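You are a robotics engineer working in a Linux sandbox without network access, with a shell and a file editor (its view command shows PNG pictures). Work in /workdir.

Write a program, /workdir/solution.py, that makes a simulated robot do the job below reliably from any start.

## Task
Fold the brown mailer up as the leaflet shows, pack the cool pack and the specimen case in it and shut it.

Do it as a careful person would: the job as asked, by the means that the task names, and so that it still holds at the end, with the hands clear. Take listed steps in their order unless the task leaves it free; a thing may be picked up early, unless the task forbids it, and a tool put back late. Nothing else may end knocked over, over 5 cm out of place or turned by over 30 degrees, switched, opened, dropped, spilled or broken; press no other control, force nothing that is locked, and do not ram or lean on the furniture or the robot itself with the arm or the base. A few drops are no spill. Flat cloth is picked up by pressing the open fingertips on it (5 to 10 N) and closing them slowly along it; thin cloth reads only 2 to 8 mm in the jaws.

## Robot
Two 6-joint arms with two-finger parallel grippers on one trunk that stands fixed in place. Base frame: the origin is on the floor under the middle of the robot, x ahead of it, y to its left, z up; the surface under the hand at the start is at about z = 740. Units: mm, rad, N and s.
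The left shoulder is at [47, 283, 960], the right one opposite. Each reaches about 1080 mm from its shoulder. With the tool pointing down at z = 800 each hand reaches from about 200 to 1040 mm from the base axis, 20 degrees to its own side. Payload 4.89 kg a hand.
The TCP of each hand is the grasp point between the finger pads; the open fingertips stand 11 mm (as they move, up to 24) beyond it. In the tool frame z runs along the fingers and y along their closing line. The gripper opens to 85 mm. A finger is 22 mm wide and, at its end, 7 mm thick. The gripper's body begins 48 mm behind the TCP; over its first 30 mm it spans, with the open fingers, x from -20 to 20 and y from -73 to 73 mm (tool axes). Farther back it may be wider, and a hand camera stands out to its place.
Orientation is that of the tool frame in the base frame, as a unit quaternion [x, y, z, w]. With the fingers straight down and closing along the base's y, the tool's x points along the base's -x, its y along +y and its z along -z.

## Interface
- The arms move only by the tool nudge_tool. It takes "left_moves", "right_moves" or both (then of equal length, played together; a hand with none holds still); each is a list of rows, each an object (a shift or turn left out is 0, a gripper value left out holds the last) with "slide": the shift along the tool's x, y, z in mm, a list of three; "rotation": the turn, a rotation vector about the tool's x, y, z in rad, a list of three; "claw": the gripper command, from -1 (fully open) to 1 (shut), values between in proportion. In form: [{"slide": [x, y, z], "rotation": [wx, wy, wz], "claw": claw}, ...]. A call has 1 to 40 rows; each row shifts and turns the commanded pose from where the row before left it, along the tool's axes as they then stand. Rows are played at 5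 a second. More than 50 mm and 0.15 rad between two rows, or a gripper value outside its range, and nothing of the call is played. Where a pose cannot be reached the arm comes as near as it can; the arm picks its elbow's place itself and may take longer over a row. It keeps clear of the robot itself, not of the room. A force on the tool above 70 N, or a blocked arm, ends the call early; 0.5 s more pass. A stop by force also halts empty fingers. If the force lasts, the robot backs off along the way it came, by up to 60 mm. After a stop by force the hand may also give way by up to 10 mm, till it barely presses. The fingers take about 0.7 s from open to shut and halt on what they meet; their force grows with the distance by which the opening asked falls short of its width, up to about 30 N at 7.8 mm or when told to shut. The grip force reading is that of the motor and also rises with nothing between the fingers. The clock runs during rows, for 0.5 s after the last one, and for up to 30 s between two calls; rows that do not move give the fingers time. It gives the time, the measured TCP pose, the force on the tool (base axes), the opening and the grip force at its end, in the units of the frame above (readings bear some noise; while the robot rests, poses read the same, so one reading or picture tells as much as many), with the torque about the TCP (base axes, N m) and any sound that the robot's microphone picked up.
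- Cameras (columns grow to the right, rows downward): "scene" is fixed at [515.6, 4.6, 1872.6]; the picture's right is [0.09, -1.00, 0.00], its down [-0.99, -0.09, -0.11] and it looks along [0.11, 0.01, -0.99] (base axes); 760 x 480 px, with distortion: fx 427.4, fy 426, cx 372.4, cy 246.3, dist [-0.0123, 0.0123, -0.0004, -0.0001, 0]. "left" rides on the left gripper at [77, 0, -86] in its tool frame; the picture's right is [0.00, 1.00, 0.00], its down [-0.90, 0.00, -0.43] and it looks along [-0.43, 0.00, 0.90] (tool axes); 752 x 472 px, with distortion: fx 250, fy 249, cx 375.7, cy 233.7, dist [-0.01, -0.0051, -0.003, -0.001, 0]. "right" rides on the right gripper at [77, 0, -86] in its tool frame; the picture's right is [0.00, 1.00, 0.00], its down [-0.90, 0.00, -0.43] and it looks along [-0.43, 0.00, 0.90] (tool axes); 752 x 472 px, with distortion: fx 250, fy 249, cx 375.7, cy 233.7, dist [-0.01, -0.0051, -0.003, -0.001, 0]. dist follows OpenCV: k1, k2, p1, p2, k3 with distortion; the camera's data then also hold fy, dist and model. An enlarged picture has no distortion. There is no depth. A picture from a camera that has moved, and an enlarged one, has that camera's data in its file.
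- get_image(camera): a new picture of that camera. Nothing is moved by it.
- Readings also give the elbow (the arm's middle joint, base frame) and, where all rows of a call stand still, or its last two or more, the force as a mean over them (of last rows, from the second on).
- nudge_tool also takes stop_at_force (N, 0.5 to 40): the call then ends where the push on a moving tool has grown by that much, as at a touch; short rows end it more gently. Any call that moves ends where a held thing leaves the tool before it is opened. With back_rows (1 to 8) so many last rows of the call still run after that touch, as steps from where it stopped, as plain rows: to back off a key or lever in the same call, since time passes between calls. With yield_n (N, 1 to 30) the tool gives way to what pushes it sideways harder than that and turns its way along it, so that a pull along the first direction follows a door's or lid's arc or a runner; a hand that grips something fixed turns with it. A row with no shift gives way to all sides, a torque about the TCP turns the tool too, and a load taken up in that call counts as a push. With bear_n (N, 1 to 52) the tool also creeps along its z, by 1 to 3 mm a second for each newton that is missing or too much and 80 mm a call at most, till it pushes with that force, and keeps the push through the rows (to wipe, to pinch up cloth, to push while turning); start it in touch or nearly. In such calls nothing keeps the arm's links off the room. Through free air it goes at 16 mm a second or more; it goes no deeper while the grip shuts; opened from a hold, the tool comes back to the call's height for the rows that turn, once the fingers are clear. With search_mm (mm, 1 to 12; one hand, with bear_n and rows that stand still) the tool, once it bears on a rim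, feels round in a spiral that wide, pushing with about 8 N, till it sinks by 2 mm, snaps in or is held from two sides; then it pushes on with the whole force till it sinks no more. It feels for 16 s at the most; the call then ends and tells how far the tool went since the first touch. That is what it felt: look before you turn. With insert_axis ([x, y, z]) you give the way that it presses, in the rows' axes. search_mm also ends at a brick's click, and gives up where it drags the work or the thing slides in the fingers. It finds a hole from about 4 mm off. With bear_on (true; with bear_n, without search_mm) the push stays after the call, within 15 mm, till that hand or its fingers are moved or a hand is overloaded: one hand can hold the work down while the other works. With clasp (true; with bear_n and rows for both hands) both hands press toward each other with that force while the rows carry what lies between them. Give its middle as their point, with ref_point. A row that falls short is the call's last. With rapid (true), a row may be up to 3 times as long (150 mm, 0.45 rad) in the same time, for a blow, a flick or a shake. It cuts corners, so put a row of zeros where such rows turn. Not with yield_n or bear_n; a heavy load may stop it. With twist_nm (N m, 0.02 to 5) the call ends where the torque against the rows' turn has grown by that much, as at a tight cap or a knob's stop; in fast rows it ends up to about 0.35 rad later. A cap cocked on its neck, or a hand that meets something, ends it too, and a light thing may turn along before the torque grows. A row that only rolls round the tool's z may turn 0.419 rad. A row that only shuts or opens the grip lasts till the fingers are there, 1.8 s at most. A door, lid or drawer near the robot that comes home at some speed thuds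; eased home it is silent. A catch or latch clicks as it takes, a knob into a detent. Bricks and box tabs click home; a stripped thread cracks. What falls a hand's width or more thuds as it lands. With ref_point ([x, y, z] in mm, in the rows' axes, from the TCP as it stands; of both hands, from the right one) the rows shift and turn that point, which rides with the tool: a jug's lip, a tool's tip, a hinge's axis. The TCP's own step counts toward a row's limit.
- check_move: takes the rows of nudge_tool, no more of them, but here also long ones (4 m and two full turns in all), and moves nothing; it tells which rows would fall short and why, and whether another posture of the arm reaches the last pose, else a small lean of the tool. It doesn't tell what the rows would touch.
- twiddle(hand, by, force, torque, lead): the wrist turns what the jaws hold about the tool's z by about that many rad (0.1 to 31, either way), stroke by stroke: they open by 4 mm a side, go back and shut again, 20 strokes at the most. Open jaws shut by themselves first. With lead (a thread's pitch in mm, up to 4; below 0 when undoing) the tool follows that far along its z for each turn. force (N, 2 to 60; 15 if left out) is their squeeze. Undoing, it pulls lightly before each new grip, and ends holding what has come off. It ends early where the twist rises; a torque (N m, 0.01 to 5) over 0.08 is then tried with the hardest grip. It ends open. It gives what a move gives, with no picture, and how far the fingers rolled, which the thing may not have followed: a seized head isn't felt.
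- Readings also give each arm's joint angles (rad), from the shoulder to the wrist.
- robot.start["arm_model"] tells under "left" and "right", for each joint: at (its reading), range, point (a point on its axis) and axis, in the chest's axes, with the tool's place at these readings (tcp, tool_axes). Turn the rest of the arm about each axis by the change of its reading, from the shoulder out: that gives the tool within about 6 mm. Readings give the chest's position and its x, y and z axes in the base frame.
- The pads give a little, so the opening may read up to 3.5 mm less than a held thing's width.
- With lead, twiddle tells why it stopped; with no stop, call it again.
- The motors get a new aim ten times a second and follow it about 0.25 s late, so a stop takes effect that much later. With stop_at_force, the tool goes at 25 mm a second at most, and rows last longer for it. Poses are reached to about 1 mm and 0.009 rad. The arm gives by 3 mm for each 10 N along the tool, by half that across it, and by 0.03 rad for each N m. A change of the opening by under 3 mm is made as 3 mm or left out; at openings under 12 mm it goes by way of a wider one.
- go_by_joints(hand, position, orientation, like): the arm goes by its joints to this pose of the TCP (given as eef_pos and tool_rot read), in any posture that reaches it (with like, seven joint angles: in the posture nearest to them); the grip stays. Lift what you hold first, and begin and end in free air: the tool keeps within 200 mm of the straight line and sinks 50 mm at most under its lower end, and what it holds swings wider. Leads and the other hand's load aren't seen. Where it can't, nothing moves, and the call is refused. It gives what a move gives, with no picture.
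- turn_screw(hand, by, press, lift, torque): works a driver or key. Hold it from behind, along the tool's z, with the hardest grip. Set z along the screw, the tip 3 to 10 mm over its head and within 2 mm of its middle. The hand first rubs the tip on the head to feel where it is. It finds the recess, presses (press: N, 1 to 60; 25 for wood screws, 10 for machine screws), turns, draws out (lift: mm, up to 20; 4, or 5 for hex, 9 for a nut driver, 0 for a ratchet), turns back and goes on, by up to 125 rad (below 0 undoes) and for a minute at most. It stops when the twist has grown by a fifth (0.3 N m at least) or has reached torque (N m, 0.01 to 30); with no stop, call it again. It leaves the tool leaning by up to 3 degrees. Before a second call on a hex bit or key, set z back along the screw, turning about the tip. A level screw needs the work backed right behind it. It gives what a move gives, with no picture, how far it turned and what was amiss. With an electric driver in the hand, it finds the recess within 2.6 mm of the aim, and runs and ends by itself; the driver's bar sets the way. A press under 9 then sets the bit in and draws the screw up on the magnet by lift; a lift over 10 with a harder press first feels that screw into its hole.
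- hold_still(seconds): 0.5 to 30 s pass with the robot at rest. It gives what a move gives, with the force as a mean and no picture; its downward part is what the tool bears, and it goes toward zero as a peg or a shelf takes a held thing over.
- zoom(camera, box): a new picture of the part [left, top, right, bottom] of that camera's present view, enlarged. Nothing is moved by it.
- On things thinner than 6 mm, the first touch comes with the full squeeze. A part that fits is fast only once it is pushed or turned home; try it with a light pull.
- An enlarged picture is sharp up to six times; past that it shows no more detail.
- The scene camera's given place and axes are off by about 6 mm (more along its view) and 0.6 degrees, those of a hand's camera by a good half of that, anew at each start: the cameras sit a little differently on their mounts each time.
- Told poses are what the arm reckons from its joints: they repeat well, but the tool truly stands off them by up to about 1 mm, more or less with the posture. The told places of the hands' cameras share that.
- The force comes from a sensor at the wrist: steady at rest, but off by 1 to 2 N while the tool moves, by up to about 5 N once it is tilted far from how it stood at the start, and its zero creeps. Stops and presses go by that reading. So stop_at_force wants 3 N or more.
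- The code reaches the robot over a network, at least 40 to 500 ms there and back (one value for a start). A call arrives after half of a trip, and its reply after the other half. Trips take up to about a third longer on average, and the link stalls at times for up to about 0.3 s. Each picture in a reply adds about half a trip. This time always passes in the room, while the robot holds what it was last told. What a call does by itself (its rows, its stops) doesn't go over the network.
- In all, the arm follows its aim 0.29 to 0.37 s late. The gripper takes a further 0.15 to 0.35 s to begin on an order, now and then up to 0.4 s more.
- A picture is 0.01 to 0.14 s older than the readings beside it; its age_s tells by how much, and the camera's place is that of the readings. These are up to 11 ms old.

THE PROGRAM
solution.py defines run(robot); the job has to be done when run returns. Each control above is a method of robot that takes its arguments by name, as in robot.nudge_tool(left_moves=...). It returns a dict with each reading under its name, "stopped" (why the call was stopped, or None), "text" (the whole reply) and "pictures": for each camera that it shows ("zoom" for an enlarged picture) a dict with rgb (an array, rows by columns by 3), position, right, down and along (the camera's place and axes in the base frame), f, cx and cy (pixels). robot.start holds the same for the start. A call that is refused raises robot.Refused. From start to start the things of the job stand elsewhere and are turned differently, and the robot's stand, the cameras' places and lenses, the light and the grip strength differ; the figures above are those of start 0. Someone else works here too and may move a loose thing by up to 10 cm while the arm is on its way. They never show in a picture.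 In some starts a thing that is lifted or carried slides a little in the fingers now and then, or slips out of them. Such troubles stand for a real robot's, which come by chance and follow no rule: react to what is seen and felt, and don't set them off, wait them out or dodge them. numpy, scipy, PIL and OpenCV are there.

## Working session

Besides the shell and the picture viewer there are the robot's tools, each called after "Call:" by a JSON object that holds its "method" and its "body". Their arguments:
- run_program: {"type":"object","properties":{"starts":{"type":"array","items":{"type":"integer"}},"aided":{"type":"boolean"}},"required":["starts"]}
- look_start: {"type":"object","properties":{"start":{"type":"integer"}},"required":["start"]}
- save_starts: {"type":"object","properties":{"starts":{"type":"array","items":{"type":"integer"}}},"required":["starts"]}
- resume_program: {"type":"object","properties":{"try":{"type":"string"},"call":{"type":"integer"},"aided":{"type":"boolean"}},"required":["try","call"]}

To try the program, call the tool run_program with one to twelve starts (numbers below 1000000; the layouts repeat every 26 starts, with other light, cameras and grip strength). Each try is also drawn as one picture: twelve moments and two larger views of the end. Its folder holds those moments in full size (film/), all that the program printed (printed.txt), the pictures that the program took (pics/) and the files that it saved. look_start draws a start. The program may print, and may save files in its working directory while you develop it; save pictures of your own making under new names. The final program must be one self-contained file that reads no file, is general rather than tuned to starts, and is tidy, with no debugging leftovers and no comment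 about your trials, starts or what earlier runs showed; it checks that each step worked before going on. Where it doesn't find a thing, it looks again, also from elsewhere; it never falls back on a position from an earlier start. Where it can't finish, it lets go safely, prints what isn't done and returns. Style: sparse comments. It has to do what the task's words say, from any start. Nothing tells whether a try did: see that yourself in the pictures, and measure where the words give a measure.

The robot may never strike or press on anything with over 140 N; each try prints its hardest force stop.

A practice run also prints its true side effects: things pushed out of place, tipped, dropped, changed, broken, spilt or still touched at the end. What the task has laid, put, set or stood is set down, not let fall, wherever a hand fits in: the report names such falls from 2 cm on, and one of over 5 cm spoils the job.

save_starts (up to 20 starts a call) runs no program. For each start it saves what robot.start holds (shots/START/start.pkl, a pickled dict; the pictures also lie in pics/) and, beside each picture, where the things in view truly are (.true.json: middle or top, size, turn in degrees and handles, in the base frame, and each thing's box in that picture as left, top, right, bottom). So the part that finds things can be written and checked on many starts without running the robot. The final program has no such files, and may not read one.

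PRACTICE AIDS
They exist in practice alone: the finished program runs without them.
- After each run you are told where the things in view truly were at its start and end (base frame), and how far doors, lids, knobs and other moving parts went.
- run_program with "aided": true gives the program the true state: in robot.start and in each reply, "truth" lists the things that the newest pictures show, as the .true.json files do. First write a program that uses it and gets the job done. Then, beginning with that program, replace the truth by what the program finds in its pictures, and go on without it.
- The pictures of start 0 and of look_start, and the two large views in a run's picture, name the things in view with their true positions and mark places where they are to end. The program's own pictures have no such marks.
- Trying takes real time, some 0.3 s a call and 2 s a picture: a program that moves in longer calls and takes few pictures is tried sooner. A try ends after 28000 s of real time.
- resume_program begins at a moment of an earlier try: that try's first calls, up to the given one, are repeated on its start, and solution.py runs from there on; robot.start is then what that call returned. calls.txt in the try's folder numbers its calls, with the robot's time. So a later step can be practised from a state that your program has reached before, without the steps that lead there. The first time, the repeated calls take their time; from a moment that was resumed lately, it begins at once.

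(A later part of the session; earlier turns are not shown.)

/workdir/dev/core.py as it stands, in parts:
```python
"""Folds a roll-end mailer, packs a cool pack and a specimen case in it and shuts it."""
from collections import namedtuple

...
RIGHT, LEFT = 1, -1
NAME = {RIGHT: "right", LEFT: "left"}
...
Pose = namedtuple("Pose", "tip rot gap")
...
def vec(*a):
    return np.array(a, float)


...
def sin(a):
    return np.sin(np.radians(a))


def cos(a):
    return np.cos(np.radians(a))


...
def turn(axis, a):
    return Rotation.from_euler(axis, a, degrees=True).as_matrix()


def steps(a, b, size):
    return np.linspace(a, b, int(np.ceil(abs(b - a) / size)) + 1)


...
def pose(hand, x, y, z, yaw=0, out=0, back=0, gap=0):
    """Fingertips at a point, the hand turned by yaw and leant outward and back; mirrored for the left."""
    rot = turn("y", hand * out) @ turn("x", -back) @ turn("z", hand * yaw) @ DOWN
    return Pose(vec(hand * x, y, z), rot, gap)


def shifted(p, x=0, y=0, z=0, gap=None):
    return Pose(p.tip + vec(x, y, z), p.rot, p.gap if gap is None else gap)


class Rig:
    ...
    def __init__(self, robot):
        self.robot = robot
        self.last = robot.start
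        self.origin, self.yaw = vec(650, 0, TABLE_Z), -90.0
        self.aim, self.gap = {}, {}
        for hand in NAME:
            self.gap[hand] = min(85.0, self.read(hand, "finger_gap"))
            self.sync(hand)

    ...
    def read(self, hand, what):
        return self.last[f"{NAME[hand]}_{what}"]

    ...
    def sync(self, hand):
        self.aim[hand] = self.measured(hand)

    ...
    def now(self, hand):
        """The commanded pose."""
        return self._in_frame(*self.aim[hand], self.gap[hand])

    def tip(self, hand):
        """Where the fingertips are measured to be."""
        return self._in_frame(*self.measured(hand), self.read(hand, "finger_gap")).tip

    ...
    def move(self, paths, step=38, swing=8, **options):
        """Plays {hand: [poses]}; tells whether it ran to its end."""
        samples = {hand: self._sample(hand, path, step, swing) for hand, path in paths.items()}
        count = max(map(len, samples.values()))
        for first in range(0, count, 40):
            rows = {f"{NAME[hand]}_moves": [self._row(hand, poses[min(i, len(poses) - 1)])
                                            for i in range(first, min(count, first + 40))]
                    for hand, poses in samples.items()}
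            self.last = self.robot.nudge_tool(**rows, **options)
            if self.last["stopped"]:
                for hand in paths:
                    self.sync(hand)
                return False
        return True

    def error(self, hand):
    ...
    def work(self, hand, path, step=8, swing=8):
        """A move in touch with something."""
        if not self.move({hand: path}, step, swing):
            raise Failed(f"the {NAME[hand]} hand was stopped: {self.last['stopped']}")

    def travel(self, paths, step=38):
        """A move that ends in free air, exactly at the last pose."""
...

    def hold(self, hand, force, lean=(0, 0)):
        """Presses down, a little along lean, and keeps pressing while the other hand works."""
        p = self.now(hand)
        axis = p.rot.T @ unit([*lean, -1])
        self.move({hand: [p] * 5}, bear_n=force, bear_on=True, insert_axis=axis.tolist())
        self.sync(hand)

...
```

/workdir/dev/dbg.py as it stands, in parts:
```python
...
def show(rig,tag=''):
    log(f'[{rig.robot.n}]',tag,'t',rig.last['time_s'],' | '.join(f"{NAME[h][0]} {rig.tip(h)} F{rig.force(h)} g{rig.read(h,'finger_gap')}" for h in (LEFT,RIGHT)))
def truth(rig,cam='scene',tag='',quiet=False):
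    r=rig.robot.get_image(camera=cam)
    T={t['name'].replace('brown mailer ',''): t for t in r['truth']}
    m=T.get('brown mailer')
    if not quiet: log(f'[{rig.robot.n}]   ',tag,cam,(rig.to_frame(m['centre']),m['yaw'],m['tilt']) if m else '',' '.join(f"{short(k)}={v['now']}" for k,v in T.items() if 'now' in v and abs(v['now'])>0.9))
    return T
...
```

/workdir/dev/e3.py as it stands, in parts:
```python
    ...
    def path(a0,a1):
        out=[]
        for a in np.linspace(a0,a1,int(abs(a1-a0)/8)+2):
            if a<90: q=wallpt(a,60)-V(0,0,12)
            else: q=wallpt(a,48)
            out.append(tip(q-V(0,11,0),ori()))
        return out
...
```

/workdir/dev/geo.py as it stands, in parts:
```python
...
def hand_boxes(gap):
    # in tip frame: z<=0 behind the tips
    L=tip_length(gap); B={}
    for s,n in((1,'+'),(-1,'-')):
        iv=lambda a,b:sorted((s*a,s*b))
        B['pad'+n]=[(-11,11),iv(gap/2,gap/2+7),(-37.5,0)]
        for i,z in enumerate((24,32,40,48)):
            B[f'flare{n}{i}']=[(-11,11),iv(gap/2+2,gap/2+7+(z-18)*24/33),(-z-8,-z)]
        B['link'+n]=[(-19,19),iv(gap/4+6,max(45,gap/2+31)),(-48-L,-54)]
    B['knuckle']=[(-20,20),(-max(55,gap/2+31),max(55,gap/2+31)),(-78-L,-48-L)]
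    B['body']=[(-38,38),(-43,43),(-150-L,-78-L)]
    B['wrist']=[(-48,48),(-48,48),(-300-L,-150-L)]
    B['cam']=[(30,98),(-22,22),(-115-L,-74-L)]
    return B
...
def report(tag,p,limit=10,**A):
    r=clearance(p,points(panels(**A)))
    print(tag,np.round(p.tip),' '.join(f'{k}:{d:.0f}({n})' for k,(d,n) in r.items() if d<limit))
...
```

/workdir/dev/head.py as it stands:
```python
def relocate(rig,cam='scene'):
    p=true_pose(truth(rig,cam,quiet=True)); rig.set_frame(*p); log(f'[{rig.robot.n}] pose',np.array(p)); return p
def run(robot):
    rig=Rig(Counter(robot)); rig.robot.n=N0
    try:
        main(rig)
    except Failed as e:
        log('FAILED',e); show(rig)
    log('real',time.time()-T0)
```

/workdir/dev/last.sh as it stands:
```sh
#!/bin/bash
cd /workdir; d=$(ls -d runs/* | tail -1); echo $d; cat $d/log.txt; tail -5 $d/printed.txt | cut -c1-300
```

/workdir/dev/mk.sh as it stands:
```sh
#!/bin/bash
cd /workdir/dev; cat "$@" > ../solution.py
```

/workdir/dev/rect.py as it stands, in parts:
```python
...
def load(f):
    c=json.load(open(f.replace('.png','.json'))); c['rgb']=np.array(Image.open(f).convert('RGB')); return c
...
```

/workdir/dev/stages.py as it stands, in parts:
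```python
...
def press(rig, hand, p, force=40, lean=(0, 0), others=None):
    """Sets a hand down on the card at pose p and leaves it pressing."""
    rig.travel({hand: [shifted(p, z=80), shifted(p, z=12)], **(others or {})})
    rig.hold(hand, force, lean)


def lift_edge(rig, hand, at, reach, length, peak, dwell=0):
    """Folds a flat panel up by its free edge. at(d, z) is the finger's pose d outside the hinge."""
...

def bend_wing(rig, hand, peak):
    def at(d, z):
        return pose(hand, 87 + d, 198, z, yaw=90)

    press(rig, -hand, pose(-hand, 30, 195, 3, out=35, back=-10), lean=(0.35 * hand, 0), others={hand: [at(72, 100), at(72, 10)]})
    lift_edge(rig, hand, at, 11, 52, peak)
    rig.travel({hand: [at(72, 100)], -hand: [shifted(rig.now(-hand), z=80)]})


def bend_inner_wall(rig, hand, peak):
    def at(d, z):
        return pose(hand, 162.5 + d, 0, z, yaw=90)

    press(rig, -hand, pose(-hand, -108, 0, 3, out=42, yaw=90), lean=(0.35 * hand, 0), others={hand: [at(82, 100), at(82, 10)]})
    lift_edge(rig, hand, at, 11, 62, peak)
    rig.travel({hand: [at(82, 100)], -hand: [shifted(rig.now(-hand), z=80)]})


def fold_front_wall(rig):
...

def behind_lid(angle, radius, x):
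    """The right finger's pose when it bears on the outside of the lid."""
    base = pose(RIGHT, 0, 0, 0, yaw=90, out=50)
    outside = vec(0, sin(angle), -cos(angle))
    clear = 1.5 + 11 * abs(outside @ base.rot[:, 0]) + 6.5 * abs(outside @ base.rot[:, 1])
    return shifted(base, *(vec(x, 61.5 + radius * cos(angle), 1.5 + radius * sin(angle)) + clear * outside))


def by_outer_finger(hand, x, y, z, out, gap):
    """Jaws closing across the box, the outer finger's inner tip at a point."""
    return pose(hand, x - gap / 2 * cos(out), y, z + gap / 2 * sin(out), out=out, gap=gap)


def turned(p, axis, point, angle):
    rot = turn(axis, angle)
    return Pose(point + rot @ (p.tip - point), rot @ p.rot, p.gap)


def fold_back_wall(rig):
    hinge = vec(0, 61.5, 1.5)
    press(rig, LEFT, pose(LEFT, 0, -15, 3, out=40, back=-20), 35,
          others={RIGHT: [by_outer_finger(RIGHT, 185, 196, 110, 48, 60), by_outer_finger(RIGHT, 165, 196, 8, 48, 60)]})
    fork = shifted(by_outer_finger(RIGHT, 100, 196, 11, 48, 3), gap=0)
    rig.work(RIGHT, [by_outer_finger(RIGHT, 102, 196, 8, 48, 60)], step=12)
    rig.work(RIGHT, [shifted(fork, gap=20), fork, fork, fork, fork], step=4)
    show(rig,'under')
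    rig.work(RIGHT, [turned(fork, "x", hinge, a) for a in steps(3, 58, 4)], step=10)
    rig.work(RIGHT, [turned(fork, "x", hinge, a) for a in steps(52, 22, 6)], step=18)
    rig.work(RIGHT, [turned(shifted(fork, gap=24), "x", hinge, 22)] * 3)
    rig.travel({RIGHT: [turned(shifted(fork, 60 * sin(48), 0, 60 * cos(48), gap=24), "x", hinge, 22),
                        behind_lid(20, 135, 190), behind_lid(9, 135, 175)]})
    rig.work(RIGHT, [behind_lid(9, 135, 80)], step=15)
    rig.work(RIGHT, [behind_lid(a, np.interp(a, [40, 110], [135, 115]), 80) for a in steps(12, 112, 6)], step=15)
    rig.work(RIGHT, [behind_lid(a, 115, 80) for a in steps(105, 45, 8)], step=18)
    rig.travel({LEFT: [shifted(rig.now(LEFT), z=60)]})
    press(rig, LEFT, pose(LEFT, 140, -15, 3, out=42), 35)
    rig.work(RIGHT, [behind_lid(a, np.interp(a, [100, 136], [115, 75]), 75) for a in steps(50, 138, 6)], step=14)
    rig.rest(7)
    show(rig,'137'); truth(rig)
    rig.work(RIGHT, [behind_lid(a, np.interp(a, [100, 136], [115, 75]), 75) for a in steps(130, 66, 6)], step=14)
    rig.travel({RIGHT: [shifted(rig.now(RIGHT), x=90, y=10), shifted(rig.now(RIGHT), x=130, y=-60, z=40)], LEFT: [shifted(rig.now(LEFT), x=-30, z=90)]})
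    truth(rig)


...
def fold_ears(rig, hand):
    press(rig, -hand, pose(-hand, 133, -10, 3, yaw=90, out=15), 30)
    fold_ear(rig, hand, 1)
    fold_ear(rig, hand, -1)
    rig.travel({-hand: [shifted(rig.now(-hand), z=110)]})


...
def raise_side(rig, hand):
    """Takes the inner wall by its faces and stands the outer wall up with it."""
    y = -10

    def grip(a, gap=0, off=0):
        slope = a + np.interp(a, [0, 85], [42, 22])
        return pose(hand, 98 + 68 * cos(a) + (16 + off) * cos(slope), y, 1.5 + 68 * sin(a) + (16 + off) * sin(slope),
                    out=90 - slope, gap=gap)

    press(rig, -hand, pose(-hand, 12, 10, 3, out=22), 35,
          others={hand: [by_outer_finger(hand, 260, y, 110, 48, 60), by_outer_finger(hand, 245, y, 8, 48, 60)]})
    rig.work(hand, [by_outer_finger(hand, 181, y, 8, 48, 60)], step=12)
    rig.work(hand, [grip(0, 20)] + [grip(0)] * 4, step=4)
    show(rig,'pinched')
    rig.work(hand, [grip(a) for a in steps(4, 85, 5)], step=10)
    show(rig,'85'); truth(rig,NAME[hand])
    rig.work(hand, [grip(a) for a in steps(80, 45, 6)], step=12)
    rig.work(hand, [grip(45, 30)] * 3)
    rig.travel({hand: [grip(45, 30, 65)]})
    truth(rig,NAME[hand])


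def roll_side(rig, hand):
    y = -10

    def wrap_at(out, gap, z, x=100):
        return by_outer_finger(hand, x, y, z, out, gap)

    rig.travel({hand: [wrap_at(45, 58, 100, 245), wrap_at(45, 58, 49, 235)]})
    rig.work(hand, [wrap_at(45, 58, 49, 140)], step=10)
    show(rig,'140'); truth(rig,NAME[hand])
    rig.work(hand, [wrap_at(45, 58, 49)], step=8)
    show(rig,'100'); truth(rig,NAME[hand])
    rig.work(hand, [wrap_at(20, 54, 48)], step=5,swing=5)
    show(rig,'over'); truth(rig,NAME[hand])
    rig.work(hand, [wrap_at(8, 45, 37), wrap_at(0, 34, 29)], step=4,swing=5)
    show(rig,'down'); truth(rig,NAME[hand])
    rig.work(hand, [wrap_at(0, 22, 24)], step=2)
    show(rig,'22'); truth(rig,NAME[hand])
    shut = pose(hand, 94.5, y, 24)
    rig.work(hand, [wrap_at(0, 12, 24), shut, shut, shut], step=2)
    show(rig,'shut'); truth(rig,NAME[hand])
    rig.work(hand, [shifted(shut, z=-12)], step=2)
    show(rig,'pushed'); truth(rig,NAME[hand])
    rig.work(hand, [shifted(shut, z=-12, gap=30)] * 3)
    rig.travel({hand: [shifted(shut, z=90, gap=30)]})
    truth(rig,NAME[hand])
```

View /tmp/d.png

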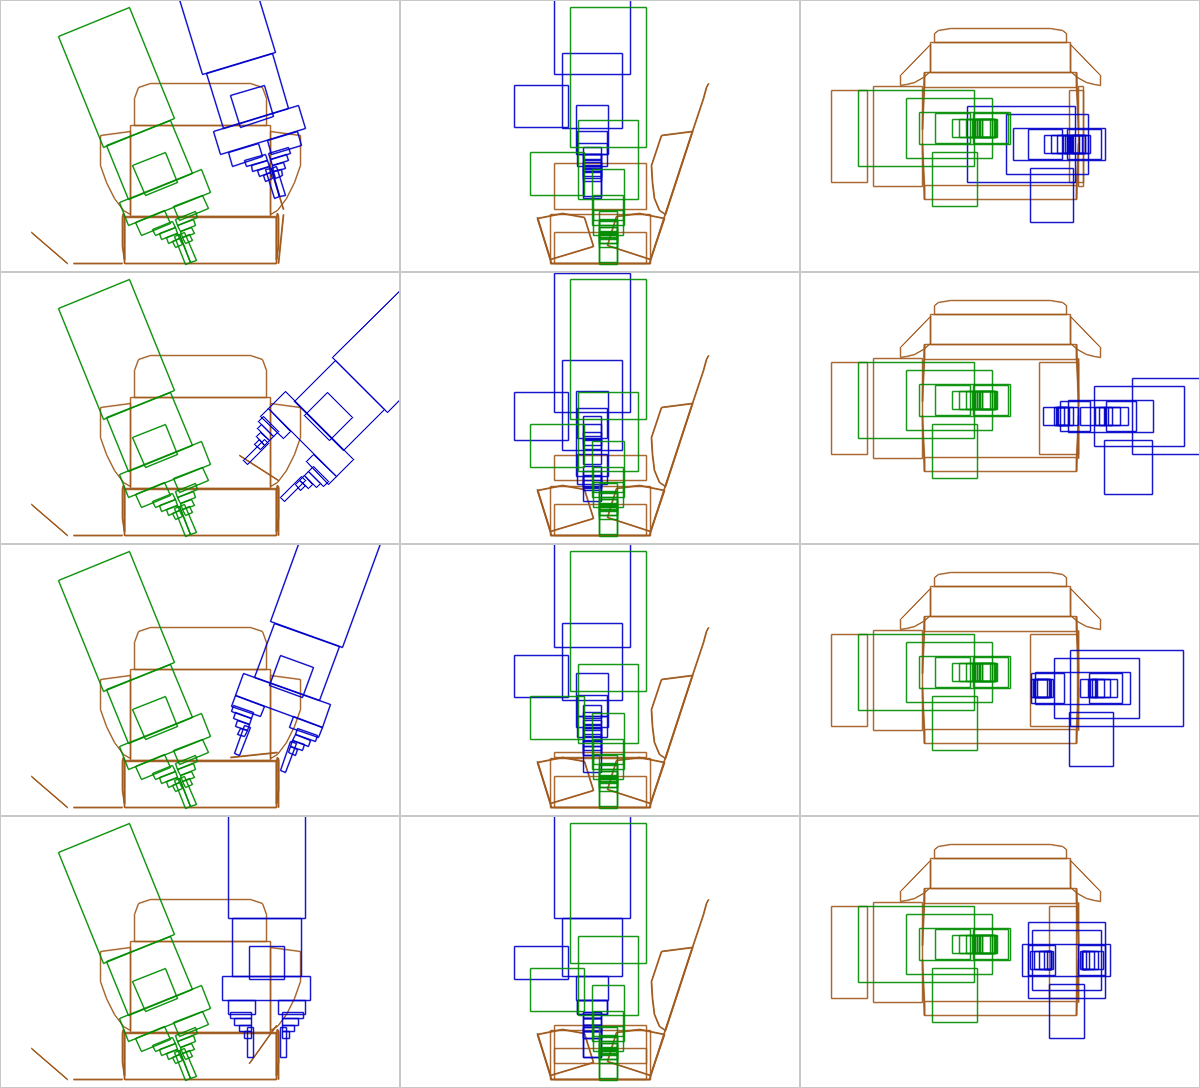

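```bash
cd /workdir/dev; sed -i 's/pose(-hand, 12, 10, 3, out=22)/pose(-hand, 6, 8, 3, out=22)/' stages.py
cat > t1.py <<'E'
def main(rig):
    p=relocate(rig)
    fold_ears(rig,RIGHT)
    truth(rig)
    fold_ears(rig,LEFT)
    truth(rig)
    p=relocate(rig)
    raise_side(rig,RIGHT)
    roll_side(rig,RIGHT)
    truth(rig)
N0=115
E
./mk.sh core.py dbg.py stages.py head.py t1.py; grep -n "" ../runs/024_start0/calls.txt | sed -n 112,120p | cut -c1-150
```

```text
112:112 208.4 s hold_still
113:113 210.7 s nudge_tool
114:114 211.9 s nudge_tool
115:115 212.7 s nudge_tool
116:116 212.8 s get_image
117:117 216.2 s nudge_tool
118:118 217.9 s nudge_tool
119:119 220.3 s nudge_tool
120:120 221.1 s nudge_tool
```

Call:
{"method": "resume_program", "body": {"try": "024_start0", "call": 115, "aided": true}}

```text
start 0: the program ran to its end; ended at 332 s after 66 calls; force stops 0; side effects: specimen box is still touched; picture: runs/025_start0/film.png
truly, at the start (base frame, mm): brown mailer middle [743.0, 31.0, 741.0], turned -96.0 degrees; cool pack middle [784.0, 419.0, 749.0], turned -119.0 degrees; brown mailer inside top [747.0, 31.0, 743.0], turned -96.0 degrees; specimen case middle [597.0, -372.0, 749.0], turned -109.0 degrees; brown mailer right inner wall middle [723.0, -164.0, 741.0], turned to 0.0 degrees (shut 90.0, open 0.0); brown mailer right wall top middle [726.0, -131.0, 741.0], turned to 0.0 degrees (shut 90.0, open 0.0); brown mailer right outer wall middle [730.0, -97.0, 741.0], turned to 0.0 degrees (shut 90.0, open 0.0); brown mailer right front ear middle [640.0, -81.0, 741.0], turned to -0.0 degrees (shut 90.0, open 0.0); brown mailer right back ear middle [820.0, -100.0, 741.0], turned to 0.0 degrees (shut 90.0, open 0.0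); brown mailer left front ear middle [665.0, 162.0, 741.0], turned to -0.0 degrees (shut 90.0, open 0.0); brown mailer right lid wing middle [914.0, -97.0, 741.0], turned to 0.0 degrees (shut 90.0, open 0.0); brown mailer left inner wall middle [763.0, 226.0, 741.0], turned to 0.0 degrees (shut 90.0, open 0.0); brown mailer left wall top middle [760.0, 193.0, 741.0], turned to 0.0 degrees (shut 90.0, open 0.0); brown mailer front wall middle [652.0, 40.0, 741.0], turned to 0.0 degrees (shut 90.0, open 0.0); brown mailer left outer wall middle [756.0, 159.0, 741.0], turned to 0.0 degrees (shut 90.0, open 0.0); brown mailer back wall middle [835.0, 21.0, 741.0], turned to -0.0 degrees (shut 90.0, open 0.0)
truly, at the end (base frame, mm): brown mailer middle [632.0, 5.0, 741.0], turned -92.0 degrees; cool pack middle [784.0, 419.0, 749.0], turned -119.0 degrees; brown mailer inside top [636.0, 5.0, 743.0], turned -92.0 degrees; specimen case middle [597.0, -372.0, 749.0], turned -109.0 degrees; brown mailer right inner wall middle [629.0, -117.0, 818.0], turned to 65.1 degrees (shut 90.0, open 0.0); brown mailer back wall middle [701.0, 3.0, 771.0], turned to 76.0 degrees (shut 90.0, open 0.0); brown mailer front wall middle [563.0, 7.0, 771.0], turned to 76.3 degrees (shut 90.0, open 0.0); brown mailer right lid wing middle [704.0, -101.0, 864.0], turned to 43.8 degrees (shut 90.0, open 0.0); brown mailer right wall top middle [628.0, -134.0, 792.0], turned to 11.5 degrees (shut 90.0, open 0.0); brown mailer left front ear middle [593.0, 101.0, 776.0], turned to 89.2 degrees (shut 90.0, open 0.0); brown mailer right front ear middle [588.0, -91.0, 776.0], turned to 86.3 degrees (shut 90.0, open 0.0); brown mailer right back ear middle [671.0, -95.0, 776.0], turned to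 83.0 degrees (shut 90.0, open 0.0); brown mailer right outer wall middle [629.0, -113.0, 765.0], turned to 50.3 degrees (shut 90.0, open 0.0); brown mailer left outer wall middle [636.0, 134.0, 742.0], turned to 0.1 degrees (shut 90.0, open 0.0); brown mailer lid middle [722.0, 2.0, 859.0], turned to 0.8 degrees (shut 90.0, open 0.0); brown mailer left wall top middle [637.0, 168.0, 742.0], turned to 10.1 degrees (shut 90.0, open 0.0)
truly, parts that move: brown mailer right inner wall turns from 90 (shut) to 0 (open) degrees: 0 at the start, 0 to 111 on the way, 65.1 at the end; brown mailer right wall top turns from 90 (shut) to 0 (open) degrees: 0 at the start, -1 to 28.7 on the way, 11.5 at the end; brown mailer right outer wall turns from 90 (shut) to 0 (open) degrees: 0 at the start, -0.1 to 91.1 on the way, 50.3 at the end; brown mailer right front ear turns from 90 (shut) to 0 (open) degrees: -0 at the start, -0.2 to 149.7 on the way, 86.3 at the end; brown mailer right back ear turns from 90 (shut) to 0 (open) degrees: 0 at the start, -0.1 to 145.1 on the way, 83 at the end; brown mailer left front ear turns from 90 (shut) to 0 (open) degrees: -0 at the start, -0.2 to 154.4 on the way, 89.2 at the end; brown mailer right lid wing turns from 90 (shut) to 0 (open) degrees: 0 at the start, 0 to 44 on the way, 43.8 at the end; brown mailer left inner wall turns from 90 (shut) to 0 (open) degrees: 0 at the start, 0 to 31.5 on the way, 31.4 at the end
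```

```bash
/workdir/dev/last.sh
```

```text
runs/025_start0
[116] pose [630.   8. -91.]
[121] ear t 230.3 l [-132.9  -10.     5.3] F[-1.4 -7.3 31.1] g0.0 | r [66.5 35.8 27.3] F[-0.4 -0.1 -0.6] g0.0
[122]     right (array([0., 0., 1.]), -91.0, 0) rbe=144.0 lwt=10.1 liw=31.4 bw=70.7 lbe=-1.4 rlw=44.0 rwt=1.2 fw=78.5
[127] ear t 244.5 l [-132.9  -10.     5.3] F[-1.1 -5.1 30.5] g0.0 | r [ 66.6 -37.   27.2] F[0.8 0.5 0.1] g0.0
[128]     right (array([0., 0., 2.]), -91.0, 0) rfe=149.3 lwt=10.1 liw=31.4 fw=72.9 lbe=-1.3 rbe=82.8 rwt=1.2 bw=69.9 riw=38.5
[133]     scene (array([0., 0., 2.]), -91.0, 0) rfe=86.2 rbe=82.8 rlw=44.0 riw=38.5 liw=31.4 rwt=1.2 lwt=10.1 lbe=-1.3
[140] ear t 270.9 l [-64.1  33.8  19.9] F[-0.5 -0.8  0.5] g0.0 | r [133.3  -9.5   5.1] F[ 1.3 -7.1 30.7] g0.0
[141]     left (array([-0.,  1.,  1.]), -92.0, 0) rwt=1.2 lbe=144.2 riw=38.5 rfe=86.2 rbe=82.8 bw=74.0 lwt=10.1 fw=72.8
[147] ear t 285.9 l [-66.4 -36.6  25.4] F[-0.3  0.9  0.1] g0.0 | r [133.3  -9.3   5.1] F[ 1.8 -6.5 30.4] g0.0
[148]     left (array([-0.,  1.,  1.]), -92.0, 0) lfe=154.2 rwt=1.2 riw=38.5 rfe=86.2 rbe=82.8 fw=73.3 lbe=83.4 lwt=10.1 bw=72.0 liw=31.4
[153]     scene (array([-0.,  1.,  2.]), -92.0, 0) lfe=89.2 rlw=43.9 rfe=86.2 rbe=82.8 lbe=83.4 liw=31.4 riw=38.5 lwt=10.1 rwt=1.2
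[154] pose [631.    8.  -91.8]
[158] pinched t 302.4 l [-5.6  8.7  3.5] F[-2.7 -8.5 35.5] g0.0 | r [177.6 -10.8  12.9] F[ 0.  -0.8 -1.6] g2.7
[159] 85 t 306.6 l [-5.6  8.8  3.5] F[-1.5 -8.6 35.5] g0.0 | r [ 99.7 -10.5  84.2] F[ 2.3  1.4 -4.3] g2.7
[160]     right (array([0., 0., 1.]), -92.0, 0) riw=22.3 bw=72.0 row=85.2 rfe=87.9 fw=73.0 rbe=87.8 lbe=83.4 lfe=89.2 rlw=43.9
[164]     right (array([0., 0., 1.]), -92.0, 0) bw=72.0 riw=31.6 fw=73.0 lbe=83.4 lfe=89.2 rlw=43.9 rbe=82.9 rfe=86.2 row=39.9
[166] 140 t 316.6 l [-5.5  9.   3.5] F[-2.  -7.8 35.1] g0.0 | r [119.2 -10.7  70. ] F[ 1.3  0.2 -0.6] g58.1
[167]     right (array([-0.,  1.,  1.]), -92.0, 0) rwt=4.9 riw=56.5 row=71.6 bw=72.0 rfe=86.2 rbe=82.9 fw=73.0 lbe=83.4 lfe=89.2 rlw=43.9
[168] 100 t 318.4 l [-5.5  9.1  3.5] F[-2.2 -7.6 35. ] g0.0 | r [ 78.8 -10.9  70.5] F[ 0.3  0.8 -0.5] g58.1
[169]     right (array([-0.,  1.,  1.]), -92.0, 0) rwt=5.5 riw=57.3 row=89.6 rfe=89.5 bw=72.0 rbe=89.4 fw=73.0 lbe=83.4 lfe=89.2 rlw=43.9
[170] over t 320.2 l [-5.5  9.1  3.5] F[-1.1 -7.4 34.7] g0.0 | r [ 73.9 -10.4  59.1] F[0.3 0.8 1.3] g54.0
[171]     right (array([-0.,  1.,  1.]), -92.0, 0) riw=80.5 rwt=10.6 row=91.0 rfe=92.4 bw=72.0 rbe=92.4 fw=73.0 lbe=83.4 lfe=89.2 rlw=43.9
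[172] down t 322.7 l [-5.5  9.1  3.5] F[-1.7 -6.2 33.9] g0.0 | r [ 79.4 -10.5  41.1] F[-2.8 -4.6 22.7] g41.0
[173]     right (array([-0.,  1.,  1.]), -92.0, 0) riw=110.9 rwt=15.0 row=89.7 rfe=89.6 rbe=89.5 bw=72.4 fw=73.2 lbe=83.4 lfe=89.2 rlw=43.9
[174] 22 t 324.2 l [-5.5  9.1  3.5] F[-1.  -5.6 33.7] g0.0 | r [ 80.  -10.4  40.3] F[-17.   -6.4  29.3] g40.7
[175]     right (array([-0.,  1.,  1.]), -92.0, 0) riw=110.4 rwt=17.1 row=89.6 rfe=89.5 rbe=89.4 bw=73.0 fw=73.6 lbe=83.4 lfe=89.2 rlw=43.9
[176] shut t 326.7 l [-4.6  9.4  3.7] F[ 2.  -4.9 33.4] g0.0 | r [82.5 -9.8 38.2] F[-27.2  -2.8  23.9] g39.5
[177]     right (array([2. , 1.1, 1. ]), -92.0, 0) riw=110.9 rwt=19.9 row=89.5 rfe=89.4 rbe=89.3 bw=73.9 fw=74.4 lbe=83.4 lfe=89.2 rlw=43.9
[178] pushed t 329.3 l [-4.6  9.5  3.7] F[ 1.3 -3.3 34.4] g0.0 | r [ 83.5 -10.1  34.4] F[-19.7  -8.8  43.2] g37.2
[179]     right (array([2. , 1.1, 1. ]), -92.0, 0) riw=110.7 rwt=25.5 row=89.4 rfe=89.4 rbe=89.3 bw=75.0 fw=75.4 lbe=83.4 lfe=89.2 rlw=43.9
   # 181 nudge_tool ['stopped in row 3 (right hand): the held thing left the tool; the commanded pose is now the measured one']
FAILED a hand was stopped on its way: stopped in row 3 (right hand): the held thing left the tool; the commanded pose is now the measured one
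[181]  t 331.9 l [-4.1  9.7  3.6] F[ 1.6 -5.6 36.9] g0.0 | r [ 94.4 -10.6 103.4] F[-0.   0.3 -0.1] g29.3
real 375.3818287849426
```

```bash
cd /workdir
grep -H -E "fw=(13[5-9]|1[4-9][0-9])|front wall.{0,12}(13[5-9]|1[4-9][0-9])" runs/*/log.txt runs/*/printed.txt 2>/dev/null | cut -c1-260 | head -20
```

```text
runs/021_start0/log.txt:[137]    peak 142 0 10 right (array([ 0. , -0.3,  1. ]), -91.0, 0) fw=138.8 rfe=-7.1 lfe=-7.1 rwt=1.2 liw=35.2 riw=43.9
runs/021_start0/log.txt:[141]    peak 150 0 10 right (array([ 0. , -0.3,  1. ]), -91.0, 0) fw=143.3 rfe=-16.8 lfe=-16.8 rwt=1.2 liw=35.2
```

```bash
cd /workdir/dev; python3 - <<'E'
s=open('stages.py').read()
s=s.replace('''def roll_side(rig, hand):
    y = -10
''','''def square_walls(rig, hand):
    """Presses one side's two ears down, which pulls the front and back walls upright."""
    top = pose(hand, 96, 0, 66, yaw=90, gap=61)
    rig.travel({hand: [shifted(rig.now(hand), z=90), shifted(top, z=40), shifted(top, z=4)]})
    rig.hold(hand, 15)
    show(rig,'ears'); truth(rig,NAME[hand])
    for gap in (50, 38, 26):
        rig.work(hand, [shifted(top, z=rig.now(hand).tip[2] - 66 - d, gap=g) for d, g in ((4, gap + 6), (6, gap), (7, gap), (7, gap))])
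        rig.hold(hand, 20)
        show(rig,f'ears {gap}'); truth(rig,NAME[hand])


def roll_side(rig, hand):
    y = -15
''')
open('stages.py','w').write(s)
E
cat > t1.py <<'E'
def main(rig):
    rig.gap[LEFT]=0; rig.gap[RIGHT]=30
    p=relocate(rig)
    square_walls(rig,LEFT)
    roll_side(rig,RIGHT)
    truth(rig)
N0=164
E
./mk.sh core.py dbg.py stages.py head.py t1.py
```

```text
(no output)
```

Call:
{"method": "resume_program", "body": {"try": "025_start0", "call": 164, "aided": true}}

```text
start 0: the program ran to its end; ended at 341 s after 21 calls; force stops 0; side effects: specimen box right inner is still touched; specimen box left front ear is still touched; specimen box left back ear is still touched; picture: runs/026_start0/film.png
truly, at the start (base frame, mm): brown mailer middle [743.0, 31.0, 741.0], turned -96.0 degrees; cool pack middle [784.0, 419.0, 749.0], turned -119.0 degrees; brown mailer inside top [747.0, 31.0, 743.0], turned -96.0 degrees; specimen case middle [597.0, -372.0, 749.0], turned -109.0 degrees; brown mailer right inner wall middle [723.0, -164.0, 741.0], turned to 0.0 degrees (shut 90.0, open 0.0); brown mailer right wall top middle [726.0, -131.0, 741.0], turned to 0.0 degrees (shut 90.0, open 0.0); brown mailer right outer wall middle [730.0, -97.0, 741.0], turned to 0.0 degrees (shut 90.0, open 0.0); brown mailer right front ear middle [640.0, -81.0, 741.0], turned to -0.0 degrees (shut 90.0, open 0.0); brown mailer right back ear middle [820.0, -100.0, 741.0], turned to 0.0 degrees (shut 90.0, open 0.0); brown mailer left front ear middle [665.0, 162.0, 741.0], turned to -0.0 degrees (shut 90.0, open 0.0); brown mailer right lid wing middle [914.0, -97.0, 741.0], turned to 0.0 degrees (shut 90.0, open 0.0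); brown mailer left inner wall middle [763.0, 226.0, 741.0], turned to 0.0 degrees (shut 90.0, open 0.0); brown mailer left wall top middle [760.0, 193.0, 741.0], turned to 0.0 degrees (shut 90.0, open 0.0); brown mailer front wall middle [652.0, 40.0, 741.0], turned to 0.0 degrees (shut 90.0, open 0.0); brown mailer left outer wall middle [756.0, 159.0, 741.0], turned to 0.0 degrees (shut 90.0, open 0.0); brown mailer back wall middle [835.0, 21.0, 741.0], turned to -0.0 degrees (shut 90.0, open 0.0)
truly, at the end (base frame, mm): brown mailer middle [632.0, 17.0, 741.0], turned -92.0 degrees; cool pack middle [784.0, 419.0, 749.0], turned -119.0 degrees; brown mailer inside top [636.0, 16.0, 743.0], turned -92.0 degrees; specimen case middle [597.0, -372.0, 749.0], turned -109.0 degrees; brown mailer right inner wall middle [629.0, -56.0, 816.0], turned to 72.2 degrees (shut 90.0, open 0.0); brown mailer right wall top middle [628.0, -86.0, 806.0], turned to 8.6 degrees (shut 90.0, open 0.0); brown mailer left front ear middle [602.0, 109.0, 770.0], turned to 97.9 degrees (shut 90.0, open 0.0); brown mailer left back ear middle [671.0, 110.0, 772.0], turned to 90.8 degrees (shut 90.0, open 0.0); brown mailer right outer wall middle [628.0, -84.0, 772.0], turned to 85.8 degrees (shut 90.0, open 0.0); brown mailer right front ear middle [595.0, -77.0, 770.0], turned to 89.3 degrees (shut 90.0, open 0.0); brown mailer left outer wall middle [637.0, 145.0, 742.0], turned to 0.1 degrees (shut 90.0, open 0.0); brown mailer left wall top middle [639.0, 179.0, 742.0], turned to 10.1 degrees (shut 90.0, open 0.0); brown mailer right lid wing middle [693.0, -51.0, 864.0], turned to 161.0 degrees (shut 90.0, open 0.0); brown mailer left lid wing middle [708.0, 123.0, 863.0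], turned to -0.6 degrees (shut 90.0, open 0.0); brown mailer left inner wall middle [640.0, 205.0, 763.0], turned to 31.2 degrees (shut 90.0, open 0.0); brown mailer front wall middle [571.0, 19.0, 772.0], turned to 90.5 degrees (shut 90.0, open 0.0)
truly, parts that move: brown mailer right inner wall turns from 90 (shut) to 0 (open) degrees: 0 at the start, 0 to 72.2 on the way, 72.2 at the end; brown mailer right wall top turns from 90 (shut) to 0 (open) degrees: 0 at the start, -1 to 8.6 on the way, 8.6 at the end; brown mailer right outer wall turns from 90 (shut) to 0 (open) degrees: 0 at the start, -0.1 to 85.8 on the way, 85.8 at the end; brown mailer right front ear turns from 90 (shut) to 0 (open) degrees: -0 at the start, -0.2 to 149.7 on the way, 89.3 at the end; brown mailer right back ear turns from 90 (shut) to 0 (open) degrees: 0 at the start, -0.1 to 145.1 on the way, 89.1 at the end; brown mailer left front ear turns from 90 (shut) to 0 (open) degrees: -0 at the start, -0.2 to 154.4 on the way, 97.9 at the end; brown mailer right lid wing turns from 90 (shut) to 0 (open) degrees: 0 at the start, 0 to 161.1 on the way, 161 at the end; brown mailer left inner wall turns from 90 (shut) to 0 (open) degrees: 0 at the start, 0 to 31.4 on the way, 31.2 at the end
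```

```bash
/workdir/dev/last.sh
```

```text
runs/026_start0
[165] pose [631.3   7.7 -92. ]
[169] ears t 319.4 l [-95.6   0.6  55.1] F[-0.1  0.6  5.5] g63.5 | r [164.6  -9.5 127.9] F[-0.3 -0.2 -0.4] g30.0
[170]     left (array([-0.4,  0.7,  1. ]), -92.0, 0) lfe=89.2 lbe=83.6 riw=31.6 lwt=10.1 rlw=43.9 liw=31.4 fw=88.9 bw=85.1
[172] ears 50 t 323.7 l [-95.4  -1.7  50. ] F[ 0.4 -5.9 19.6] g54.3 | r [164.7  -9.9 128.1] F[-0.3 -0.  -0.2] g30.0
[173]     left (array([-0.4,  0.7,  2. ]), -92.0, 0) lfe=89.0 lbe=83.8 riw=31.6 lwt=10.1 rlw=43.9 liw=31.4 fw=92.2 bw=88.2 lid=-1.1
[175] ears 38 t 328.1 l [-96.2   2.3  37.1] F[ 0.9 -3.1 20. ] g45.6 | r [164.7  -9.8 128.1] F[-0.3  0.4 -0.4] g30.0
[176]     left (array([-0.4,  0.7,  2. ]), -92.0, 0) lbe=83.1 lfe=88.6 riw=31.6 lwt=10.1 rlw=43.8 liw=31.3 bw=91.3 fw=92.2 lid=-7.7
[178] ears 26 t 331.8 l [-95.7   0.4  32.6] F[-0.4  0.1 19.8] g59.7 | r [164.7  -9.8 128.1] F[-0.6  0.3 -0.3] g30.0
[179]     left (array([-0.4,  0.7,  2. ]), -92.0, 0) lfe=88.9 lbe=83.3 riw=31.6 lwt=10.1 rlw=43.8 liw=31.3 fw=91.1 bw=89.7 lid=-5.5
[181] 140 t 336.4 l [-95.4   0.2  32.9] F[-0.6 -7.2 22.3] g60.0 | r [121.  -14.9  71.6] F[4.3 1.  3.5] g59.3
[182]     right (array([-0.4,  0.7,  1. ]), -92.0, 0) rwt=5.7 riw=61.0 lfe=89.4 lbe=83.7 row=64.5 rfe=88.2 lwt=10.1 rbe=87.0 rlw=98.3 liw=31.3
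[183] 100 t 338.7 l [-95.9   1.1  32.7] F[ 0.3 -0.5 21.7] g60.0 | r [ 81.4 -14.3  72.9] F[5.  0.1 5.6] g61.6
[184]     right (array([-8.4,  0.4,  1. ]), -92.0, 0) riw=52.0 lfe=97.4 lbe=90.3 row=79.8 rfe=89.0 rbe=88.5 lwt=10.1 rlw=145.8 liw=31.2
   # 185 nudge_tool ['stopped in row 5 (right hand): the held thing left the tool; the commanded pose is now the measured one']
FAILED the right hand was stopped: stopped in row 5 (right hand): the held thing left the tool; the commanded pose is now the measured one
[185]  t 341.0 l [-95.6   0.7  32.8] F[ 1.5 -0.7 20.1] g60.0 | r [ 74.4 -14.8  60.6] F[1.6 1.4 1.8] g56.6
real 325.54466700553894
```

```bash
cd /workdir/dev
python3 - <<'E'
s=open('geo.py').read()
s=s.replace("""        B['link'+n]=[(-19,19),iv(gap/4+6,max(45,gap/2+31)),(-48-L,-54)]
    B['knuckle']=[(-20,20),(-max(55,gap/2+31),max(55,gap/2+31)),(-78-L,-48-L)]""",
"""        wide=62+gap/85*11
        for i,z in enumerate((56,64,72)):
            B[f'link{n}{i}']=[(-19,19),iv(max(0,gap/2-(z-56)*1.2),gap/2+31+(wide-gap/2-31)*(z-48)/36),(-z-8,-z)]
        B['knuckle'+n]=[(-19,19),iv(0,wide),(-78-L,-80)]
    B['palm']=[(-20,20),(-40,40),(-78-L,-48-L)]""")
open('geo.py','w').write(s)
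E
cat > /tmp/g1.py <<'E'
import sys; sys.path.insert(0,'/workdir/dev')
from geo import *
exec(open('/workdir/dev/stages.py').read())
for sk in (0,-20,20):
  f=shifted(by_outer_finger(RIGHT,108,92,12,48,3),gap=0); f=Pose(f.tip,f.rot@turn('y',sk),0)
  for a in (0,30,40,45,50): report((sk,a),turned(f,'x',vec(0,61.5,1.5),a),15,bw=a,rbe=42)
E
python3 /tmp/g1.py
```

```text
(0, 0) [107.  92.  13.] rbe:-2(pad-) table:8(pad-)
(0, 30) [107.  82.  27.] rbe:-2(pad-)
(0, 40) [107.  77.  30.] riw:2(cam) rbe:-2(pad-) table:5(cam)
(0, 45) [107.  75.  31.] riw:-4(cam) rbe:-2(pad-) table:-3(cam)
(0, 50) [107.  72.  32.] row:9(cam) riw:-8(cam) rbe:-2(pad-) table:-11(cam)
(-20, 0) [107.  92.  13.] bw:11(pad-) row:15(link-0) riw:10(knuckle-) rbe:-2(pad-) table:5(pad-)
(-20, 30) [107.  82.  27.] bw:11(pad-) row:-7(cam) riw:-11(cam) rfe:10(cam) rbe:-2(pad-) table:-16(cam)
(-20, 40) [107.  77.  30.] bw:11(pad-) row:-15(cam) riw:-22(cam) rfe:-1(cam) rbe:-2(pad-) table:-33(cam)
(-20, 45) [107.  75.  31.] bw:11(pad-) row:-13(cam) riw:-22(cam) rfe:5(cam) rbe:-2(pad-) table:-41(cam)
(-20, 50) [107.  72.  32.] bw:11(pad-) row:-11(cam) riw:-21(cam) rfe:10(cam) rbe:-2(pad-) table:-49(cam)
(20, 0) [107.  92.  13.] bw:11(pad-) rbe:-2(pad-) table:5(pad-)
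(20, 30) [107.  82.  27.] bw:11(pad-) rbe:-2(pad-)
(20, 40) [107.  77.  30.] bw:11(pad-) rbe:-2(pad-)
(20, 45) [107.  75.  31.] bw:11(pad-) rbe:-2(pad-)
(20, 50) [107.  72.  32.] bw:11(pad-) rbe:-2(pad-)
```

```bash
cd /workdir/dev; python3 - <<'E'
s=open('core.py').read()
s=s.replace('''            if self.last["stopped"]:
                for hand in paths:
                    self.sync(hand)
                return False
        return True
''','''            stop = self.last["stopped"]
            if stop:
                found = re.search(r"row (\\d+)", stop)
                row = first + (int(found.group(1)) - 1 if found else 0)
                rest = {hand: poses[min(row, len(poses) - 1):] for hand, poses in samples.items()}
                for hand in paths:
                    self.sync(hand)
                    self.gap[hand] = rest[hand][0].gap
                # Card that slides out between the jaws reads as a lost load.
                if "left the tool" in stop and not self.loaded:
                    return self.move(rest, step, swing, **options)
                return False
        return True
''')
s=s.replace('from collections import namedtuple','import re\nfrom collections import namedtuple')
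s=s.replace("        self.aim, self.gap = {}, {}\n","        self.aim, self.gap = {}, {}\n        self.loaded = False\n")
s=s.replace('''        self.move({hand: [p] * 5}, bear_n=force''','''        self.move({hand: [p] * rows}, bear_n=force''').replace('def hold(self, hand, force, lean=(0, 0)):','def hold(self, hand, force, lean=(0, 0), rows=5):')
open('core.py','w').write(s)

s=open('stages.py').read()
a=s.index('def bend_wing'); b=s.index('def bend_inner_wall')
s=s[:a]+'''def bend_back_ear(rig):
    def at(d, z):
        return pose(RIGHT, 95 + d, 86, z, yaw=90)

    press(rig, LEFT, pose(LEFT, 0, 86, 3, out=35), lean=(0.35, 0), others={RIGHT: [at(77, 100), at(77, 10)]})
    lift_edge(rig, RIGHT, at, 11, 57, 70)
    rig.travel({RIGHT: [at(77, 100)], LEFT: [shifted(rig.now(LEFT), z=80)]})


'''+s[b:]
a=s.index('    hinge = vec(0, 61.5, 1.5)'); b=s.index('    rig.work(RIGHT, [behind_lid(9, 135, 80)], step=15)')
s=s[:a]+'''    def on_ear(x, z, gap, angle=0, shut=False):
        p = by_outer_finger(RIGHT, x, 90, z, 48, gap)
        return turned(Pose(p.tip, p.rot @ turn("y", 20), 0 if shut else gap), "x", vec(0, 61.5, 1.5), angle)

    press(rig, LEFT, pose(LEFT, 0, -15, 3, out=40, back=-20), 35, others={RIGHT: [on_ear(195, 110, 60), on_ear(175, 10, 60)]})
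    rig.work(RIGHT, [on_ear(111, 10, 60)], step=12)
    rig.work(RIGHT, [on_ear(109, 12, 20)] + [on_ear(109, 12, 3, shut=True)] * 4, step=4)
    show(rig,'under')
    rig.work(RIGHT, [on_ear(109, 12, 3, a, True) for a in steps(3, 50, 3)])
    show(rig,'50'); truth(rig,'left')
    rig.work(RIGHT, [on_ear(109, 12, 3, a, True) for a in steps(45, 22, 6)])
    let_go = shifted(rig.now(RIGHT), gap=24)
    rig.work(RIGHT, [let_go] * 3)
    rig.travel({RIGHT: [shifted(let_go, *(-65 * let_go.rot[:, 2])), behind_lid(20, 135, 200), behind_lid(9, 135, 175)]})
    truth(rig,'left')
'''+s[b:]
a=s.index('def square_walls'); b=s.index('def roll_side')
s=s[:a]+'''def square_walls(rig, hand):
    """Presses one side's two ears down, which pulls the front and back walls upright."""
    top = pose(hand, 96, 0, 70, yaw=90, gap=66)
    rig.travel({hand: [shifted(rig.now(hand), z=110), shifted(top, z=50), top]})
    rig.hold(hand, 20, rows=12)
    show(rig,'ears'); truth(rig,NAME[hand])


'''+s[b:]
s=s.replace('''    rig.travel({hand: [grip(45, 30, 65)]})
''','''    rig.travel({hand: [grip(45, 30, 65)], -hand: [shifted(rig.now(-hand), z=130)]})
''')
s=s.replace("[shifted(rig.now(hand), z=110), shifted(top, z=50), top]","[shifted(top, z=70), top]")
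open('stages.py','w').write(s)
E
cat > t1.py <<'E'
def main(rig):
    p=relocate(rig)
    rig.travel({h:[pose(h,200,0,160)] for h in NAME})
    bend_back_ear(rig)
    p=relocate(rig)
    fold_back_wall(rig)
    p=relocate(rig)
    for h in (RIGHT,LEFT):
        bend_inner_wall(rig,h,92)
    p=relocate(rig)
    fold_front_wall(rig)
    p=relocate(rig)
    fold_ears(rig,RIGHT)
    fold_ears(rig,LEFT)
    truth(rig)
    p=relocate(rig)
    raise_side(rig,LEFT)
    raise_side(rig,RIGHT)
    p=relocate(rig)
    square_walls(rig,LEFT)
    roll_side(rig,RIGHT)
    truth(rig)
N0=30
E
./mk.sh core.py dbg.py stages.py head.py t1.py; sed -n '/^def fold_back_wall/,/^def fold_ear(/p' stages.py
```

```text
def fold_back_wall(rig):
    def on_ear(x, z, gap, angle=0, shut=False):
        p = by_outer_finger(RIGHT, x, 90, z, 48, gap)
        return turned(Pose(p.tip, p.rot @ turn("y", 20), 0 if shut else gap), "x", vec(0, 61.5, 1.5), angle)

    press(rig, LEFT, pose(LEFT, 0, -15, 3, out=40, back=-20), 35, others={RIGHT: [on_ear(195, 110, 60), on_ear(175, 10, 60)]})
    rig.work(RIGHT, [on_ear(111, 10, 60)], step=12)
    rig.work(RIGHT, [on_ear(109, 12, 20)] + [on_ear(109, 12, 3, shut=True)] * 4, step=4)
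    show(rig,'under')
    rig.work(RIGHT, [on_ear(109, 12, 3, a, True) for a in steps(3, 50, 3)])
    show(rig,'50'); truth(rig,'left')
    rig.work(RIGHT, [on_ear(109, 12, 3, a, True) for a in steps(45, 22, 6)])
    let_go = shifted(rig.now(RIGHT), gap=24)
    rig.work(RIGHT, [let_go] * 3)
    rig.travel({RIGHT: [shifted(let_go, *(-65 * let_go.rot[:, 2])), behind_lid(20, 135, 200), behind_lid(9, 135, 175)]})
    truth(rig,'left')
    rig.work(RIGHT, [behind_lid(9, 135, 80)], step=15)
    rig.work(RIGHT, [behind_lid(a, np.interp(a, [40, 110], [135, 115]), 80) for a in steps(12, 112, 6)], step=15)
    rig.work(RIGHT, [behind_lid(a, 115, 80) for a in steps(105, 45, 8)], step=18)
    rig.travel({LEFT: [shifted(rig.now(LEFT), z=60)]})
    press(rig, LEFT, pose(LEFT, 140, -15, 3, out=42), 35)
    rig.work(RIGHT, [behind_lid(a, np.interp(a, [100, 136], [115, 75]), 75) for a in steps(50, 138, 6)], step=14)
    rig.rest(7)
    show(rig,'137'); truth(rig)
    rig.work(RIGHT, [behind_lid(a, np.interp(a, [100, 136], [115, 75]), 75) for a in steps(130, 66, 6)], step=14)
    rig.travel({RIGHT: [shifted(rig.now(RIGHT), x=90, y=10), shifted(rig.now(RIGHT), x=130, y=-60, z=40)], LEFT: [shifted(rig.now(LEFT), x=-30, z=90)]})
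    truth(rig)


def fold_ear(rig, hand, end, peak=152):
```

```bash
cd /workdir/dev; python3 - <<'E'
s=open('stages.py').read()
a=s.index('def behind_lid'); b=s.index('def by_outer_finger')
s=s[:a]+'''def behind_lid(angle):
    """The right finger bearing on the outside of the lid: at first on its wing's edge, then near its hinge."""
    x, radius = np.interp(angle, [95, 130], [122, 78]), np.interp(angle, [95, 130], [135, 76])
    clear = 1.5 + 8 * sin(angle) + max(29 * cos(angle), -8.4 * cos(angle)) - np.interp(angle, [110, 130], [0, 1.1])
    return pose(RIGHT, x, 61.5 + radius * cos(angle) + clear * sin(angle), 1.5 + radius * sin(angle) - clear * cos(angle),
                yaw=90, out=50)


'''+s[b:]
a=s.index('    rig.travel({RIGHT: [shifted(let_go'); b=s.index('    rig.travel({RIGHT: [shifted(rig.now(RIGHT), x=90')
s=s[:a]+'''    under = behind_lid(16)
    rig.travel({RIGHT: [shifted(let_go, *(-65 * let_go.rot[:, 2])), shifted(under, 80, z=30), shifted(under, 45)]})
    truth(rig,'left')
    rig.work(RIGHT, [behind_lid(a) for a in steps(16, 108, 6)], step=15)
    show(rig,'108'); truth(rig,'left')
    rig.work(RIGHT, [behind_lid(a) for a in steps(100, 42, 8)], step=18)
    rig.travel({LEFT: [shifted(rig.now(LEFT), z=60)]})
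    press(rig, LEFT, pose(LEFT, 140, -15, 3, out=42), 35)
    rig.work(RIGHT, [behind_lid(a) for a in steps(50, 138, 5)], step=14)
    rig.rest(7)
    show(rig,'137'); truth(rig)
    rig.work(RIGHT, [behind_lid(a) for a in steps(130, 60, 6)], step=14)
'''+s[b:]
open('stages.py','w').write(s)
E
cat > /tmp/g1.py <<'E'
import sys; sys.path.insert(0,'/workdir/dev')
from geo import *
exec(open('/workdir/dev/stages.py').read())
for a in (16,30,50,70,90,100,108,120,130,138): report(a,behind_lid(a),8,bw=a)
report('holder',pose(LEFT, 140, -15, 3, out=42),15,bw=136)
report('holder',pose(LEFT, 0, -15, 3, out=40,back=-20),15,bw=112)
E
python3 /tmp/g1.py;./mk.sh core.py dbg.py stages.py head.py t1.py
```

```text
16 [122. 200.   8.] rlw:-1(flare+1) table:-4(cam)
30 [122. 194.  42.] rlw:-1(flare+0)
50 [122. 168.  88.] rlw:-2(flare+0)
70 [122. 125. 122.] rlw:-2(flare+0)
90 [122.  71. 136.] rlw:-3(flare+0)
100 [116.  50. 128.] rlw:-3(flare+1)
108 [106.  38. 113.] rlw:-3(flare+2)
120 [91. 26. 88.] lid:6(pad+) rlw:-5(link+1)
130 [78. 22. 67.] lid:0(pad+) rlw:-4(link+1)
138 [78. 13. 61.] lid:0(pad+) rlw:0(pad+)
holder [-140.  -15.    3.] low:-3(pad+) liw:10(flare+0) llw:9(link-1) table:-2(pad+)
holder [  0. -15.   3.] fw:13(knuckle+) low:14(knuckle+) lfe:14(knuckle+) table:-4(pad+)
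```

```bash
cd /workdir/dev; sed -i 's/under = behind_lid(16)/under = behind_lid(19)/; s/steps(16, 108, 6)/steps(19, 108, 6)/' stages.py; ./mk.sh core.py dbg.py stages.py head.py t1.py
```

```text
(no output)
```

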